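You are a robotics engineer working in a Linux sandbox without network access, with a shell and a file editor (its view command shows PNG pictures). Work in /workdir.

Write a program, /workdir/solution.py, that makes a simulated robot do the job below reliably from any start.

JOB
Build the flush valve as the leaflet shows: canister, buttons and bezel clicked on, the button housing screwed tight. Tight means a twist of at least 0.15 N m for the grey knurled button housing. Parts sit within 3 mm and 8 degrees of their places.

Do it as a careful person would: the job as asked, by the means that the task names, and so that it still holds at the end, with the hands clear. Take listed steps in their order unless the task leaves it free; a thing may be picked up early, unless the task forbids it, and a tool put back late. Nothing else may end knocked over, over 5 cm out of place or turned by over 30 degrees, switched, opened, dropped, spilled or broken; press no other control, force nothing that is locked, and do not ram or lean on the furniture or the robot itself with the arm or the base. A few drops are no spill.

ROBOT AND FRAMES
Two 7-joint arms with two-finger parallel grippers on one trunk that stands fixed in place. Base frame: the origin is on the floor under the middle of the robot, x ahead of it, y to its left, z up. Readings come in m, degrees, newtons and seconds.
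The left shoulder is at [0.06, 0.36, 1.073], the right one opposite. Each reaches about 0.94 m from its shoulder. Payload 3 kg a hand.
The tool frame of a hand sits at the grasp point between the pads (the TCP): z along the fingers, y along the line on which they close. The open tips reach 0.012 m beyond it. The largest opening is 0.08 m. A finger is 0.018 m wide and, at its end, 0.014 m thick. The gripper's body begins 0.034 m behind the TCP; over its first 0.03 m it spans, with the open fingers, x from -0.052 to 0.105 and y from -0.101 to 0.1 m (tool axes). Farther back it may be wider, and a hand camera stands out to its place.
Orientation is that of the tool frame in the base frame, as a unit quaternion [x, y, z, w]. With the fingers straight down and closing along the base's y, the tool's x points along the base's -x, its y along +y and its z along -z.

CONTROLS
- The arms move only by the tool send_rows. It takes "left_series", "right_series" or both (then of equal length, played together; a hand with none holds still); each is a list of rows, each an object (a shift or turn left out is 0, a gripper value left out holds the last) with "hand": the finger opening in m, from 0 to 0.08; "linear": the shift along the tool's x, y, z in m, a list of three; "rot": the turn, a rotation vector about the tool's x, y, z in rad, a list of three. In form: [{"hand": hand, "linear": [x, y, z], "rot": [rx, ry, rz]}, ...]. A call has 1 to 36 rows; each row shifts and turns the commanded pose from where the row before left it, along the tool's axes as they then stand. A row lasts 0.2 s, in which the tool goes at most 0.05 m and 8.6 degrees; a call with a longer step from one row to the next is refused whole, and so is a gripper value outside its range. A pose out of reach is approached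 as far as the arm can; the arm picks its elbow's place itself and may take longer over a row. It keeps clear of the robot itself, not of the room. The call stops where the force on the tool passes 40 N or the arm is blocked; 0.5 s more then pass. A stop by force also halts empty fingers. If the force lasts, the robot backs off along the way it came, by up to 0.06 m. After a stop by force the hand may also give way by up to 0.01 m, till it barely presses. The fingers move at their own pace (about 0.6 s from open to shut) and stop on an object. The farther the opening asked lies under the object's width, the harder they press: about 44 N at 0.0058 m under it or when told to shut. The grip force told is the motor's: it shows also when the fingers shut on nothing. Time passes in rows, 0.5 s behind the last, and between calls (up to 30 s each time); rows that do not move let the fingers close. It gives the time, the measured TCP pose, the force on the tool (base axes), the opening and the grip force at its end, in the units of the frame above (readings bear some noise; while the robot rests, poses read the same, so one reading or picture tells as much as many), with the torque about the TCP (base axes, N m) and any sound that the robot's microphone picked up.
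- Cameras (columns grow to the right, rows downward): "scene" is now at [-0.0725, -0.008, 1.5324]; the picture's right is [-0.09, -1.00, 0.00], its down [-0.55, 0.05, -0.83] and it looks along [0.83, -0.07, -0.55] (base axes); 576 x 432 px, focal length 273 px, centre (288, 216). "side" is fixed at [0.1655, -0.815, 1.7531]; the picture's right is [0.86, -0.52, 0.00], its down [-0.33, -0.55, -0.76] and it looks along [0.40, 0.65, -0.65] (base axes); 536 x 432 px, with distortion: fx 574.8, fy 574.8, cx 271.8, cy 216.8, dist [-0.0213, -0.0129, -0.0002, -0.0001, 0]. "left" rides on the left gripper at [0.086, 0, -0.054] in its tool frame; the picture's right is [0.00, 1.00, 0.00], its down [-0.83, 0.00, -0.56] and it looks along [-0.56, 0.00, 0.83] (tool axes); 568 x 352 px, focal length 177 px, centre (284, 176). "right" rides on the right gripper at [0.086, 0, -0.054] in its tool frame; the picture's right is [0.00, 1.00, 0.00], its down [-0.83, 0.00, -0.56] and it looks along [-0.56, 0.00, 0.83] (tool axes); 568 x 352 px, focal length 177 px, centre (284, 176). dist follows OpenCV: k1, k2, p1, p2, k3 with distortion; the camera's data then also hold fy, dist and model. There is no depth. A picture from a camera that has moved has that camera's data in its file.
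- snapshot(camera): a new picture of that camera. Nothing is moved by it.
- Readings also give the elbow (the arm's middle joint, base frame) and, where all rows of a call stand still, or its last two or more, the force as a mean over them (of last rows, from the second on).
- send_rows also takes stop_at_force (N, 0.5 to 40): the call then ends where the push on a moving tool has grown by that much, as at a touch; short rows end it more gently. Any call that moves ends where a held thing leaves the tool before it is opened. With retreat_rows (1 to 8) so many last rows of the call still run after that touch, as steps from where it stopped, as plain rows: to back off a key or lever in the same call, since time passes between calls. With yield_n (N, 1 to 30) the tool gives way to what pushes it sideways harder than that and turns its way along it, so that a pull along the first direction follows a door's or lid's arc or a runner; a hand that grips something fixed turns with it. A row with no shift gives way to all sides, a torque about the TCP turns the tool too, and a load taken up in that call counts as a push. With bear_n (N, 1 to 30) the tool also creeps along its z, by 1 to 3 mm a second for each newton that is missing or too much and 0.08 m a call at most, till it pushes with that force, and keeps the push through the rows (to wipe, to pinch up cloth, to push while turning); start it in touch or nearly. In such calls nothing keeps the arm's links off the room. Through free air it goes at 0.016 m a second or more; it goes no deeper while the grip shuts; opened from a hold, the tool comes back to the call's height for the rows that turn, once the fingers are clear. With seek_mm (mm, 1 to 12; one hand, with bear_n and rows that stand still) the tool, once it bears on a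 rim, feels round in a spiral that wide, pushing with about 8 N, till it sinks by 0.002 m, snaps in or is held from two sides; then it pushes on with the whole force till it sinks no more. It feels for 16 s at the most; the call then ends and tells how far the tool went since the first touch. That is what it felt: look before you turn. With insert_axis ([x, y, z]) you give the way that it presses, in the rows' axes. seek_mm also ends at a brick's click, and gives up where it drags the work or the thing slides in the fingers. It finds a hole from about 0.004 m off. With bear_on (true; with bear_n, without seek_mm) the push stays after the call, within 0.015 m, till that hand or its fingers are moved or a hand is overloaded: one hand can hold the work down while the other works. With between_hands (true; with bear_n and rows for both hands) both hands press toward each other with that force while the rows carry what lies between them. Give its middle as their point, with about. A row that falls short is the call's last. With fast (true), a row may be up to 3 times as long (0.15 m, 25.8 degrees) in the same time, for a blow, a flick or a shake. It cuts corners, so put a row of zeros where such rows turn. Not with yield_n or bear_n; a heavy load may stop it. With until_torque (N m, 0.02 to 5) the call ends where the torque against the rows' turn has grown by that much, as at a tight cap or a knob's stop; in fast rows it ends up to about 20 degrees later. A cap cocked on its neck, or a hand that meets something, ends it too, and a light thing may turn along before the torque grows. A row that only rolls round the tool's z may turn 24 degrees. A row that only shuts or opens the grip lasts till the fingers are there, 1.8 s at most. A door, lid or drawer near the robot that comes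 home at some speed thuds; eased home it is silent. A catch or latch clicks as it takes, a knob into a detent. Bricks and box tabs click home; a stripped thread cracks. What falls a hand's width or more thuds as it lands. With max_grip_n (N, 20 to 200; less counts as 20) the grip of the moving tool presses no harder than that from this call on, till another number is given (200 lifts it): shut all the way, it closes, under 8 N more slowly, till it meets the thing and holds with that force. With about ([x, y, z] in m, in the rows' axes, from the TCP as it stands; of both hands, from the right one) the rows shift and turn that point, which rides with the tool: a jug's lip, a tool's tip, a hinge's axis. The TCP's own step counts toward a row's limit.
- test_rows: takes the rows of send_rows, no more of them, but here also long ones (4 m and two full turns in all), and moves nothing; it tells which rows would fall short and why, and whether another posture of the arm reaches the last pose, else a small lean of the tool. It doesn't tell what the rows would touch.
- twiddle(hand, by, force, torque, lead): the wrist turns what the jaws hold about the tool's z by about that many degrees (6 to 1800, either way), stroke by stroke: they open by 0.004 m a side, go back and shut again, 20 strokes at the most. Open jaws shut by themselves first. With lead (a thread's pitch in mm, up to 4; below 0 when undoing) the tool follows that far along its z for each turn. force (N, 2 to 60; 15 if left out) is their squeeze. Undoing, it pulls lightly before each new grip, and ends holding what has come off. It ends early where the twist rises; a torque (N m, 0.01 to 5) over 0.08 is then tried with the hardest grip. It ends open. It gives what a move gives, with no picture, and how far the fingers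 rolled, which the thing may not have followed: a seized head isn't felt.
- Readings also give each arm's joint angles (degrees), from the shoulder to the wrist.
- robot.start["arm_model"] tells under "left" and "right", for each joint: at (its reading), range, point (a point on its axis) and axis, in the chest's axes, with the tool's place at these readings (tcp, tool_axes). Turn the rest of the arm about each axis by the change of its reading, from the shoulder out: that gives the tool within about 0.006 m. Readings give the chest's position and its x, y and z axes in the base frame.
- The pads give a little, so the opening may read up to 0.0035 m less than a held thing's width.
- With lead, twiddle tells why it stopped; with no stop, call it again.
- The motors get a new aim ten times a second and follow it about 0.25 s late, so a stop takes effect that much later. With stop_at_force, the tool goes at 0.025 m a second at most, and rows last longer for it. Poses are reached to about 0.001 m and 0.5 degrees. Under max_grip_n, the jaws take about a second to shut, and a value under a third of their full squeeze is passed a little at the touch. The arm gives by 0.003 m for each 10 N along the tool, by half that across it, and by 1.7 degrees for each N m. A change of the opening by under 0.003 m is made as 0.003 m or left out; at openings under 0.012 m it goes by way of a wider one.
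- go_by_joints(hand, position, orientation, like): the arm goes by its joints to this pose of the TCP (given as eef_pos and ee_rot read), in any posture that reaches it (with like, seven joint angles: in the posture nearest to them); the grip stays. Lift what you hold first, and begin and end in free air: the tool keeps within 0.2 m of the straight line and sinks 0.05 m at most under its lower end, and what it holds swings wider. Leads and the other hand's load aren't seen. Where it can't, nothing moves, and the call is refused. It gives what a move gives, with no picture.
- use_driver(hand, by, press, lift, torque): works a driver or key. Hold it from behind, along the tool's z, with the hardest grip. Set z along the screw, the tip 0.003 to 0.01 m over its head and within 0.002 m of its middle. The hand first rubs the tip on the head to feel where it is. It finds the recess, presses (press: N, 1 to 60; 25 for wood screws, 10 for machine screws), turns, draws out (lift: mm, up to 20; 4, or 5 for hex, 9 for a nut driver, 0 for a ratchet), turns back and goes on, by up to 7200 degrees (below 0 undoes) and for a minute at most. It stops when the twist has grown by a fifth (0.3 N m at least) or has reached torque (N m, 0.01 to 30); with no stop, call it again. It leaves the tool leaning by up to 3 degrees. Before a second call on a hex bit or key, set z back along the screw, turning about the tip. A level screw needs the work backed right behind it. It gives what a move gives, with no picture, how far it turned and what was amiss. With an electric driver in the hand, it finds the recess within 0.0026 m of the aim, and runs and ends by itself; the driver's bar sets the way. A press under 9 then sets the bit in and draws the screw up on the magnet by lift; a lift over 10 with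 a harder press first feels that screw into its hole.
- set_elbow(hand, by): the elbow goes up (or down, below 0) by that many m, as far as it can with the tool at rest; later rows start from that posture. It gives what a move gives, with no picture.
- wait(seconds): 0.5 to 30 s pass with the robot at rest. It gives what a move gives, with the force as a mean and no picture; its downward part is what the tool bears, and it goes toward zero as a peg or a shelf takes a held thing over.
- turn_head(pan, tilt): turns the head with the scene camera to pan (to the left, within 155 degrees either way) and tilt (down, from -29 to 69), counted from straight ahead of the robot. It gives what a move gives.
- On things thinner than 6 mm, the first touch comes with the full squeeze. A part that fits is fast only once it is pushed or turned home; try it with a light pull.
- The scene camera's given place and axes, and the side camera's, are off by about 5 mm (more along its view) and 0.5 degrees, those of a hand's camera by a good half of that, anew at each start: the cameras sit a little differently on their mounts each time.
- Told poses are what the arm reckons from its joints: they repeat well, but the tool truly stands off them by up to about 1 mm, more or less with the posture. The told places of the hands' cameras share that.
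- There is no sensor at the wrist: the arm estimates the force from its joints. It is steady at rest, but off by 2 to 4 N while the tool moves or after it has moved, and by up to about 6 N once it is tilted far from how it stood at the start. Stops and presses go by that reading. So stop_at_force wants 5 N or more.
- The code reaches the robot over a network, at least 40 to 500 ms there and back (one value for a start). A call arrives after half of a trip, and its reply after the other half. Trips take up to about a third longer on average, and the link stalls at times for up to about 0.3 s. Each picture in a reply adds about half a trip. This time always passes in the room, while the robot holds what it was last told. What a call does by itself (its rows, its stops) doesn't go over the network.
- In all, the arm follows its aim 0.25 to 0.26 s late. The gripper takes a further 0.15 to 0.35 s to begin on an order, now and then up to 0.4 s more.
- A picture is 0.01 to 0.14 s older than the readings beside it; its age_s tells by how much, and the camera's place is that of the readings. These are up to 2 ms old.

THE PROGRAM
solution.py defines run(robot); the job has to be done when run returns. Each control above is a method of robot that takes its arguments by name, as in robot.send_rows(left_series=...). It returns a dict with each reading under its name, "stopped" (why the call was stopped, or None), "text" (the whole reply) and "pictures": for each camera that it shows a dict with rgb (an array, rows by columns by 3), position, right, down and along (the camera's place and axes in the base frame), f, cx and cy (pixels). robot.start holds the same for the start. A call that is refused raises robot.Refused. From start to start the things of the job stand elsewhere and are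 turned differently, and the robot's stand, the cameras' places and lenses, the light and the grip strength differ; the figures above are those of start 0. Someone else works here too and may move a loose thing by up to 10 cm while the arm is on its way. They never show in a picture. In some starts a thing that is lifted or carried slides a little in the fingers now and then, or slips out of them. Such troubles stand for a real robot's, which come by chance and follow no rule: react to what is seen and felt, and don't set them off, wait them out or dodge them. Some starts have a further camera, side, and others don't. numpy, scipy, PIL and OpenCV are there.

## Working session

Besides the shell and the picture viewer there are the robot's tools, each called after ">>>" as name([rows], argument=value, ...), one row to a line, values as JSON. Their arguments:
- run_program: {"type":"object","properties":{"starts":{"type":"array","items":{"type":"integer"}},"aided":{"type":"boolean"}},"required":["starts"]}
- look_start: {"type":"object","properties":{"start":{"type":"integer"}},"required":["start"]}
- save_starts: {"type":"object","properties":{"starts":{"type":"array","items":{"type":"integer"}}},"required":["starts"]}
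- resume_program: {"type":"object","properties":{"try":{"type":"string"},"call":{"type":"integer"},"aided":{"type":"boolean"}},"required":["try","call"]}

Start 0 reads:
clock: 0.0
left_eef_pos: [0.5398, 0.3804, 1.0362]
left_ee_rot: [0.0, 1.0, 0.0, 0.0]
left_contact_force: [0.0, 0.0, 0.0]
left_moment: [0.0, 0.0, 0.0]
left_gripper_width: 0.0801
left_grasp_force: 0.1
left_joint angles: [-1.6, -9.1, -0.8, 134.4, -0.2, 54.7, -2.3]
left_elbow: [0.0911, 0.3619, 1.3979]
right_eef_pos: [0.4026, -0.6026, 1.0004]
right_ee_rot: [0.0, 1.0, 0.0, 0.0]
right_contact_force: [0.0, 0.0, 0.0]
right_moment: [0.0, 0.0, 0.0]
right_gripper_width: 0.0801
right_grasp_force: 0.0
right_joint angles: [-36.2, -16.5, 0.9, 147.9, 0.3, 48.6, -35.5]
right_elbow: [0.0519, -0.3531, 1.3992]
chest position: [-0.0001, -0.0002, 1.073]
chest axes: [[1.0, 0.0, 0.0], [0.0, 1.0, 0.0], [0.0, 0.0, 1.0]]
head pan, tilt: [-5.0, 33.4]
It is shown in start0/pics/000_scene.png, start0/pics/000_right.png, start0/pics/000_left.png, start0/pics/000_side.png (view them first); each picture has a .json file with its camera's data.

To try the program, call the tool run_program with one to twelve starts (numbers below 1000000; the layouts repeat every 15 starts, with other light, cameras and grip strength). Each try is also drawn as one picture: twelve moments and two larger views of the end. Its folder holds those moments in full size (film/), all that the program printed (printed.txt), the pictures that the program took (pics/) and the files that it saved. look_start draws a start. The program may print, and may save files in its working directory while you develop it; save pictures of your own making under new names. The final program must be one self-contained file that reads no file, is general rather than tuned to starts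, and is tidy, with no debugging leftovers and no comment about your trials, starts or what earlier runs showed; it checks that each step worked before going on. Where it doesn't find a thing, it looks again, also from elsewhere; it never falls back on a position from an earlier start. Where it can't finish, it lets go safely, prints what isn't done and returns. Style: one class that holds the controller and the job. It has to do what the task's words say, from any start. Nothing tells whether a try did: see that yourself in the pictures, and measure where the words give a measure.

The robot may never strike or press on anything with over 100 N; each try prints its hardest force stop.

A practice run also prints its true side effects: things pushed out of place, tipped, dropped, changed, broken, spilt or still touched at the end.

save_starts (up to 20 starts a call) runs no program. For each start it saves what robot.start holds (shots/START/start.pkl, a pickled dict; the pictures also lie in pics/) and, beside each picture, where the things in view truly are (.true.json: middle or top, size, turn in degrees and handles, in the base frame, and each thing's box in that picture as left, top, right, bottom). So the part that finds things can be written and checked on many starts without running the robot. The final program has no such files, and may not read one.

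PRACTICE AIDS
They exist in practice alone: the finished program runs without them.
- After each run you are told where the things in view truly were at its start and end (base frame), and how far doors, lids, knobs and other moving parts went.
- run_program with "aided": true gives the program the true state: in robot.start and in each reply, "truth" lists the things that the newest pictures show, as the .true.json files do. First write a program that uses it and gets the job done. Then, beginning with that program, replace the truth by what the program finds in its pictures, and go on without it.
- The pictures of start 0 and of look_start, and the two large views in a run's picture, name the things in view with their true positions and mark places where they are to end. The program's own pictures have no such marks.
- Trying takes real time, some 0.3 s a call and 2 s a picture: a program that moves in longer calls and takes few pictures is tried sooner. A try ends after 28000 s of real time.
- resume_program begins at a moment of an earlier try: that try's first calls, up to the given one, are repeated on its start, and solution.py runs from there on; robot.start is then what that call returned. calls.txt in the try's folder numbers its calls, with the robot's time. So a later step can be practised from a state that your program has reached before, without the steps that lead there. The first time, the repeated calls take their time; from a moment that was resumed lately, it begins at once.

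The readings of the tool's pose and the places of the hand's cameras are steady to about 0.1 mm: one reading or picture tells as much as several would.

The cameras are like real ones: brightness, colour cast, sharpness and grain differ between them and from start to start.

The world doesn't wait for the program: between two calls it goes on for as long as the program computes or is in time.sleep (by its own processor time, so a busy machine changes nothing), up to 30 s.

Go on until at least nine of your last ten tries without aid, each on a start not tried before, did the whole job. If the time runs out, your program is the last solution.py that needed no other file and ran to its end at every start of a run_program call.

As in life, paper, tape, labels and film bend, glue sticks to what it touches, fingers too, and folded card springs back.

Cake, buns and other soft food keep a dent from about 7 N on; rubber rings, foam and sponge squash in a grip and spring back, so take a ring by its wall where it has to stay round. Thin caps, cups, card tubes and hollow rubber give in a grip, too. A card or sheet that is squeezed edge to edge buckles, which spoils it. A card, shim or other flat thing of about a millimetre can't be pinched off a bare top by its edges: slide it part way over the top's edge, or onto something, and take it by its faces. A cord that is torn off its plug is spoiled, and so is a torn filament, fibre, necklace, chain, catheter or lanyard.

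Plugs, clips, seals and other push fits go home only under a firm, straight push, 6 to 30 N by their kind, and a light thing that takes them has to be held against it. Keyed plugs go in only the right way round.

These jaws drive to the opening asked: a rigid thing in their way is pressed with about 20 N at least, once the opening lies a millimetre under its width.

```bash
cd /workdir; ls -laR . | head -50; cat start0/pics/*.json | head -150
```

```text
.:
total 16
drwxr-xr-x  4 agent agent 4096 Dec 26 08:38 .
drwxr-xr-x 22 root  root  4096 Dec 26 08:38 ..
drwxr-xr-x  2 agent agent 4096 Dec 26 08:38 pics
drwxr-xr-x  3 agent agent 4096 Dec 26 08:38 start0

./pics:
total 8
drwxr-xr-x 2 agent agent 4096 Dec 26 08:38 .
drwxr-xr-x 4 agent agent 4096 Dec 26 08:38 ..

./start0:
total 12
drwxr-xr-x 3 agent agent 4096 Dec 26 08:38 .
drwxr-xr-x 4 agent agent 4096 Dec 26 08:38 ..
drwxr-xr-x 2 agent agent 4096 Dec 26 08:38 pics

./start0/pics:
total 1316
drwxr-xr-x 2 agent agent   4096 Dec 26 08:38 .
drwxr-xr-x 3 agent agent   4096 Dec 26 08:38 ..
-rw-r--r-- 1 agent agent    195 Jan  1  1970 000_left.json
-rw-r--r-- 1 agent agent 321212 Jan  1  1970 000_left.png
-rw-r--r-- 1 agent agent    197 Jan  1  1970 000_right.json
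-rw-r--r-- 1 agent agent 254000 Jan  1  1970 000_right.png
-rw-r--r-- 1 agent agent    199 Jan  1  1970 000_scene.json
-rw-r--r-- 1 agent agent 357155 Jan  1  1970 000_scene.png
-rw-r--r-- 1 agent agent    279 Jan  1  1970 000_side.json
-rw-r--r-- 1 agent agent 380836 Jan  1  1970 000_side.png
{"position": [0.4543, 0.3798, 1.0901], "right": [0.0012, 1.0, 0.0011], "down": [0.8274, -0.0016, 0.5616], "along": [0.5616, 0.0002, -0.8274], "f": 177.2, "cx": 284.0, "cy": 176.0, "age_s": 0.043}{"position": [0.3175, -0.6029, 1.0533], "right": [0.0008, 1.0, 0.0003], "down": [0.8273, -0.0009, 0.5617], "along": [0.5617, -0.0002, -0.8273], "f": 177.2, "cx": 284.0, "cy": 176.0, "age_s": 0.051}{"position": [-0.0725, -0.008, 1.5324], "right": [-0.0869, -0.9962, 0.0], "down": [-0.5481, 0.0478, -0.835], "along": [0.8319, -0.0726, -0.5502], "f": 273.0, "cx": 288.0, "cy": 216.0, "age_s": 0.051}{"position": [0.1655, -0.815, 1.7531], "right": [0.8552, -0.5183, 0.0], "down": [-0.3349, -0.5526, -0.7633], "along": [0.3956, 0.6527, -0.6461], "f": 574.8, "cx": 271.8, "cy": 216.8, "fy": 574.8, "dist": [-0.0213, -0.0129, -0.0002, -0.0001, 0], "model": "radial", "age_s": 0.023}
```

View /workdir/start0/pics/000_scene.png

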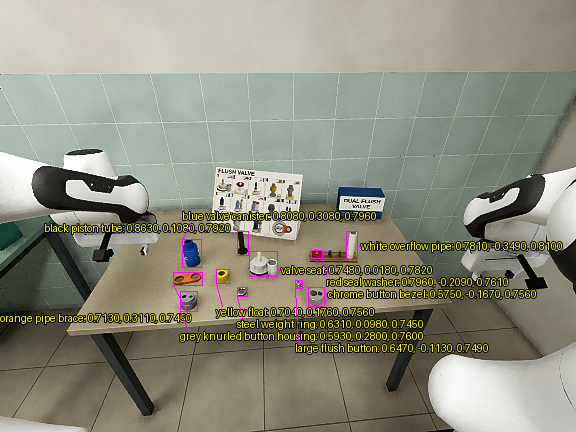

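View /workdir/start0/pics/000_right.png

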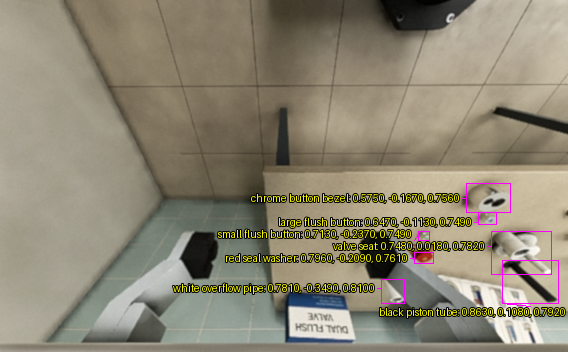

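View /workdir/start0/pics/000_left.png

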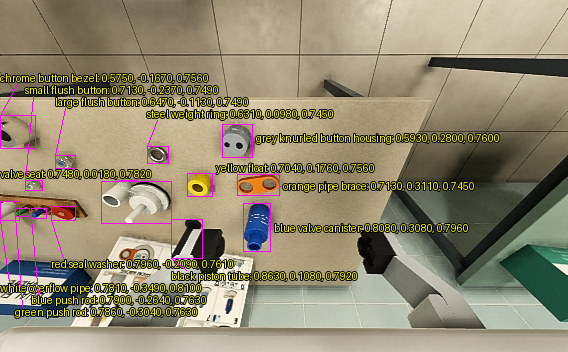

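View /workdir/start0/pics/000_side.png

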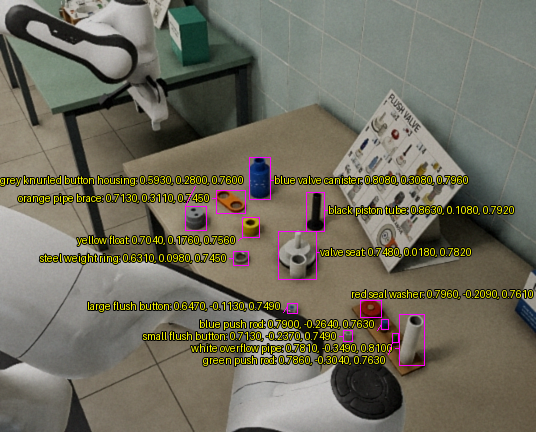

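>>> save_starts(starts=[0,1,2,3,4,5,6,7,8,9,10,11,12,13,14])

```text
shots/0: start.pkl, pics/000_scene.true.json, pics/000_right.true.json, pics/000_left.true.json, pics/000_side.true.json
shots/1: start.pkl, pics/000_scene.true.json, pics/000_right.true.json, pics/000_left.true.json, pics/000_side.true.json
shots/2: start.pkl, pics/000_scene.true.json, pics/000_right.true.json, pics/000_left.true.json, pics/000_side.true.json
shots/3: start.pkl, pics/000_scene.true.json, pics/000_right.true.json, pics/000_left.true.json, pics/000_side.true.json
shots/4: start.pkl, pics/000_scene.true.json, pics/000_right.true.json, pics/000_left.true.json, pics/000_side.true.json
shots/5: start.pkl, pics/000_scene.true.json, pics/000_right.true.json, pics/000_left.true.json, pics/000_side.true.json
shots/6: start.pkl, pics/000_scene.true.json, pics/000_right.true.json, pics/000_left.true.json, pics/000_side.true.json
shots/7: start.pkl, pics/000_scene.true.json, pics/000_right.true.json, pics/000_left.true.json, pics/000_side.true.json
shots/8: start.pkl, pics/000_scene.true.json, pics/000_right.true.json, pics/000_left.true.json, pics/000_side.true.json
shots/9: start.pkl, pics/000_scene.true.json, pics/000_right.true.json, pics/000_left.true.json, pics/000_side.true.json
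shots/10: start.pkl, pics/000_scene.true.json, pics/000_right.true.json, pics/000_left.true.json, pics/000_side.true.json
shots/11: start.pkl, pics/000_scene.true.json, pics/000_right.true.json, pics/000_left.true.json, pics/000_side.true.json
shots/12: start.pkl, pics/000_scene.true.json, pics/000_right.true.json, pics/000_left.true.json, pics/000_side.true.json
shots/13: start.pkl, pics/000_scene.true.json, pics/000_right.true.json, pics/000_left.true.json, pics/000_side.true.json
shots/14: start.pkl, pics/000_scene.true.json, pics/000_right.true.json, pics/000_left.true.json, pics/000_side.true.json
```

```bash
cd /workdir; nproc; free -g; python3 -c "
import sys; print(sys.version)
import numpy, scipy, cv2, PIL; print(numpy.__version__, scipy.__version__, cv2.__version__, PIL.__version__)"; pip list 2>/dev/null
```

```text
2
               total        used        free      shared  buff/cache   available
Mem:               3           0           3           0           0           3
Swap:              0           0           0
3.13.15 (main, Aug  5 2026, 12:25:43) [GCC 15.3.0]
2.3.5 1.16.1 4.12.0 12.3.0
```

```bash
cd /workdir; ls -R shots/0; cat shots/0/pics/000_scene.true.json; echo; python3 -c "
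import pickle
s=pickle.load(open('shots/0/start.pkl','rb'))
for k,v in s.items():
    if k=='pictures':
        for c,p in v.items(): print(c,{a:(b if a!='rgb' else b.shape) for a,b in p.items()})
    else: print(k,':',v)
"
```

```text
shots/0:
pics
start.pkl

shots/0/pics:
000_left.json
000_left.png
000_left.true.json
000_right.json
000_right.png
000_right.true.json
000_scene.json
000_scene.png
000_scene.true.json
000_side.json
000_side.png
000_side.true.json
{"time_s": 0.0, "things": [{"name": "valve seat", "centre": [0.748, 0.018, 0.782], "size": [0.124, 0.094, 0.085], "yaw": -122.0, "tilt": 0, "foot_top_z": [0.74, 0.825], "box": [249, 251, 277, 276]}, {"name": "red seal washer", "centre": [0.796, -0.209, 0.761], "size": [0.047, 0.045, 0.006], "yaw": -96.0, "tilt": 0, "foot_top_z": [0.758, 0.764], "box": [311, 250, 322, 258]}, {"name": "black piston tube", "centre": [0.863, 0.108, 0.792], "size": [0.047, 0.045, 0.104], "yaw": -74.0, "tilt": 0, "foot_top_z": [0.74, 0.844], "box": [237, 231, 248, 255]}, {"name": "yellow float", "centre": [0.704, 0.176, 0.756], "size": [0.045, 0.043, 0.032], "yaw": -95.0, "tilt": 0, "foot_top_z": [0.74, 0.772], "box": [216, 269, 229, 283]}, {"name": "steel weight ring", "centre": [0.631, 0.098, 0.745], "size": [0.038, 0.036, 0.01], "yaw": -100.0, "tilt": 0, "foot_top_z": [0.74, 0.75], "box": [237, 287, 247, 296]}, {"name": "white overflow pipe", "centre": [0.781, -0.349, 0.81], "size": [0.03, 0.03, 0.125], "yaw": -96.0, "tilt": 0, "foot_top_z": [0.748, 0.873], "box": [346, 231, 357, 259]}, {"name": "orange pipe brace", "centre": [0.713, 0.311, 0.745], "size": [0.103, 0.045, 0.01], "yaw": -80.0, "tilt": 0, "foot_top_z": [0.74, 0.75], "box": [173, 272, 202, 285]}, {"name": "blue push rod", "centre": [0.79, -0.264, 0.763], "size": [0.013,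 0.013, 0.03], "yaw": -96.0, "tilt": 0, "foot_top_z": [0.748, 0.778]}, {"name": "green push rod", "centre": [0.786, -0.304, 0.763], "size": [0.01, 0.01, 0.03], "yaw": -96.0, "tilt": 0, "foot_top_z": [0.748, 0.778]}, {"name": "blue valve canister", "centre": [0.808, 0.308, 0.796], "size": [0.058, 0.058, 0.112], "yaw": -116.0, "tilt": 0, "foot_top_z": [0.74, 0.852], "box": [182, 239, 201, 267]}, {"name": "grey knurled button housing", "centre": [0.593, 0.28, 0.76], "size": [0.055, 0.055, 0.04], "yaw": -95.0, "tilt": 0, "foot_top_z": [0.74, 0.78], "box": [180, 291, 197, 311]}, {"name": "large flush button", "centre": [0.647, -0.113, 0.749], "size": [0.024, 0.024, 0.018], "yaw": -114.0, "tilt": 0, "foot_top_z": [0.74, 0.758], "box": [295, 280, 302, 288]}, {"name": "small flush button", "centre": [0.713, -0.237, 0.749], "size": [0.017, 0.017, 0.018], "yaw": -81.0, "tilt": 0, "foot_top_z": [0.74, 0.758]}, {"name": "chrome button bezel", "centre": [0.575, -0.167, 0.756], "size": [0.055, 0.055, 0.033], "yaw": -99.0, "tilt": 0, "foot_top_z": [0.74, 0.773], "box": [308, 287, 324, 306]}]}
stopped : None
text : clock: 0.0
left_eef_pos: [0.5398, 0.3804, 1.0362]
left_ee_rot: [0.0, 1.0, 0.0, 0.0]
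left_contact_force: [0.0, 0.0, 0.0]
left_moment: [0.0, 0.0, 0.0]
left_gripper_width: 0.0801
left_grasp_force: 0.1
left_joint angles: [-1.6, -9.1, -0.8, 134.4, -0.2, 54.7, -2.3]
left_elbow: [0.0911, 0.3619, 1.3979]
right_eef_pos: [0.4026, -0.6026, 1.0004]
right_ee_rot: [0.0, 1.0, 0.0, 0.0]
right_contact_force: [0.0, 0.0, 0.0]
right_moment: [0.0, 0.0, 0.0]
right_gripper_width: 0.0801
right_grasp_force: 0.0
right_joint angles: [-36.2, -16.5, 0.9, 147.9, 0.3, 48.6, -35.5]
right_elbow: [0.0519, -0.3531, 1.3992]
chest position: [-0.0001, -0.0002, 1.073]
chest axes: [[1.0, 0.0, 0.0], [0.0, 1.0, 0.0], [0.0, 0.0, 1.0]]
head pan, tilt: [-5.0, 33.4]
clock : 0.0
left_eef_pos : [0.5398, 0.3804, 1.0362]
left_ee_rot : [0.0, 1.0, 0.0, 0.0]
left_contact_force : [0.0, 0.0, 0.0]
left_moment : [0.0, 0.0, 0.0]
left_gripper_width : 0.0801
left_grasp_force : 0.1
left_joint angles : [-1.6, -9.1, -0.8, 134.4, -0.2, 54.7, -2.3]
left_elbow : [0.0911, 0.3619, 1.3979]
right_eef_pos : [0.4026, -0.6026, 1.0004]
right_ee_rot : [0.0, 1.0, 0.0, 0.0]
right_contact_force : [0.0, 0.0, 0.0]
right_moment : [0.0, 0.0, 0.0]
right_gripper_width : 0.0801
right_grasp_force : 0.0
right_joint angles : [-36.2, -16.5, 0.9, 147.9, 0.3, 48.6, -35.5]
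right_elbow : [0.0519, -0.3531, 1.3992]
chest position : [-0.0001, -0.0002, 1.073]
chest axes : [[1.0, 0.0, 0.0], [0.0, 1.0, 0.0], [0.0, 0.0, 1.0]]
head pan, tilt : [-5.0, 33.4]
scene {'position': array([-0.0725, -0.008 ,  1.5324]), 'right': array([-0.0869, -0.9962,  0.    ]), 'down': array([-0.5481,  0.0478, -0.835 ]), 'along': array([ 0.8319, -0.0726, -0.5502]), 'f': 273.0, 'cx': 288.0, 'cy': 216.0, 'age_s': 0.051, 'rgb': (432, 576, 3)}
right {'position': array([ 0.3175, -0.6029,  1.0533]), 'right': array([8.e-04, 1.e+00, 3.e-04]), 'down': array([ 0.8273, -0.0009,  0.5617]), 'along': array([ 5.617e-01, -2.000e-04, -8.273e-01]), 'f': 177.2, 'cx': 284.0, 'cy': 176.0, 'age_s': 0.051, 'rgb': (352, 568, 3)}
left {'position': array([0.4543, 0.3798, 1.0901]), 'right': array([0.0012, 1.    , 0.0011]), 'down': array([ 0.8274, -0.0016,  0.5616]), 'along': array([ 5.616e-01,  2.000e-04, -8.274e-01]), 'f': 177.2, 'cx': 284.0, 'cy': 176.0, 'age_s': 0.043, 'rgb': (352, 568, 3)}
side {'position': array([ 0.1655, -0.815 ,  1.7531]), 'right': array([ 0.8552, -0.5183,  0.    ]), 'down': array([-0.3349, -0.5526, -0.7633]), 'along': array([ 0.3956,  0.6527, -0.6461]), 'f': 574.8, 'cx': 271.8, 'cy': 216.8, 'fy': 574.8, 'dist': array([-0.0213, -0.0129, -0.0002, -0.0001,  0.    ]), 'model': 'radial', 'age_s': 0.023, 'rgb': (432, 536, 3)}
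arm_model : {'left': {'at': [-1.57, -9.1, -0.84, 134.44, -0.2, 54.69, -2.32], 'range': [[-164.0, 164.0], [-99.0, 99.0], [-164.0, 164.0], [6.0, 174.0], [-164.0, 164.0], [-33.0, 179.0], [-209.0, 119.0]], 'point': [[0.06, 0.36, 0.0], [0.06, 0.36, 0.0], [0.01, 0.3586, 0.312], [0.0914, 0.3621, 0.3251], [0.4521, 0.3768, 0.1703], [0.4521, 0.3768, 0.1703], [0.54, 0.3804, 0.0632]], 'axis': [[0.0, 0.0, -1.0], [-0.0273, 0.9996, 0.0], [0.1581, 0.0043, -0.9874], [-0.0418, 0.9991, -0.0023], [-0.8151, -0.0328, 0.5784], [-0.0397, 0.9992, 0.0006], [0.0005, -0.0006, 1.0]], 'slides': [False, False, False, False, False, False, False], 'tcp': [0.5399, 0.3804, -0.0368], 'tool_axes': [[-1.0, 0.0007, 0.0005], [0.0007, 1.0, 0.0006], [-0.0005, 0.0006, -1.0]]}, 'right': {'at': [-36.16, -16.5, 0.87, 147.91, 0.31, 48.61, -35.53], 'range': [[-164.0, 164.0], [-99.0, 99.0], [-164.0, 164.0], [6.0, 174.0], [-164.0, 164.0], [-33.0, 179.0], [-209.0, 119.0]], 'point': [[0.06, -0.36, 0.0], [0.06, -0.36, 0.0], [-0.0124, -0.3071, 0.303], [0.0522, -0.3527, 0.3264], [0.3311, -0.5515, 0.1343], [0.3311, -0.5515, 0.1343], [0.4027, -0.6026, 0.0272]], 'axis': [[0.0, 0.0, 1.0], [0.5901, 0.8073, 0.0], [-0.2292, 0.1676, 0.9588], [0.5783, 0.8158, -0.0043], [0.6102, -0.436, -0.6615], [0.5812, 0.8137, -0.0002], [-0.0005, 0.0001, -1.0]], 'slides': [False, False, False, False, False, False, False], 'tcp': [0.4026, -0.6026, -0.0728], 'tool_axes': [[-1.0, 0.0002, 0.0005], [0.0002, 1.0, 0.0001], [-0.0005, 0.0001, -1.0]]}}
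```

```bash
cd /workdir; python3 -c "
from PIL import Image
im=Image.open('shots/0/pics/000_scene.png').crop((150,150,400,330)).resize((1250,900),Image.LANCZOS); im.save('/tmp/a.png')
"
```

```text
(no output)
```

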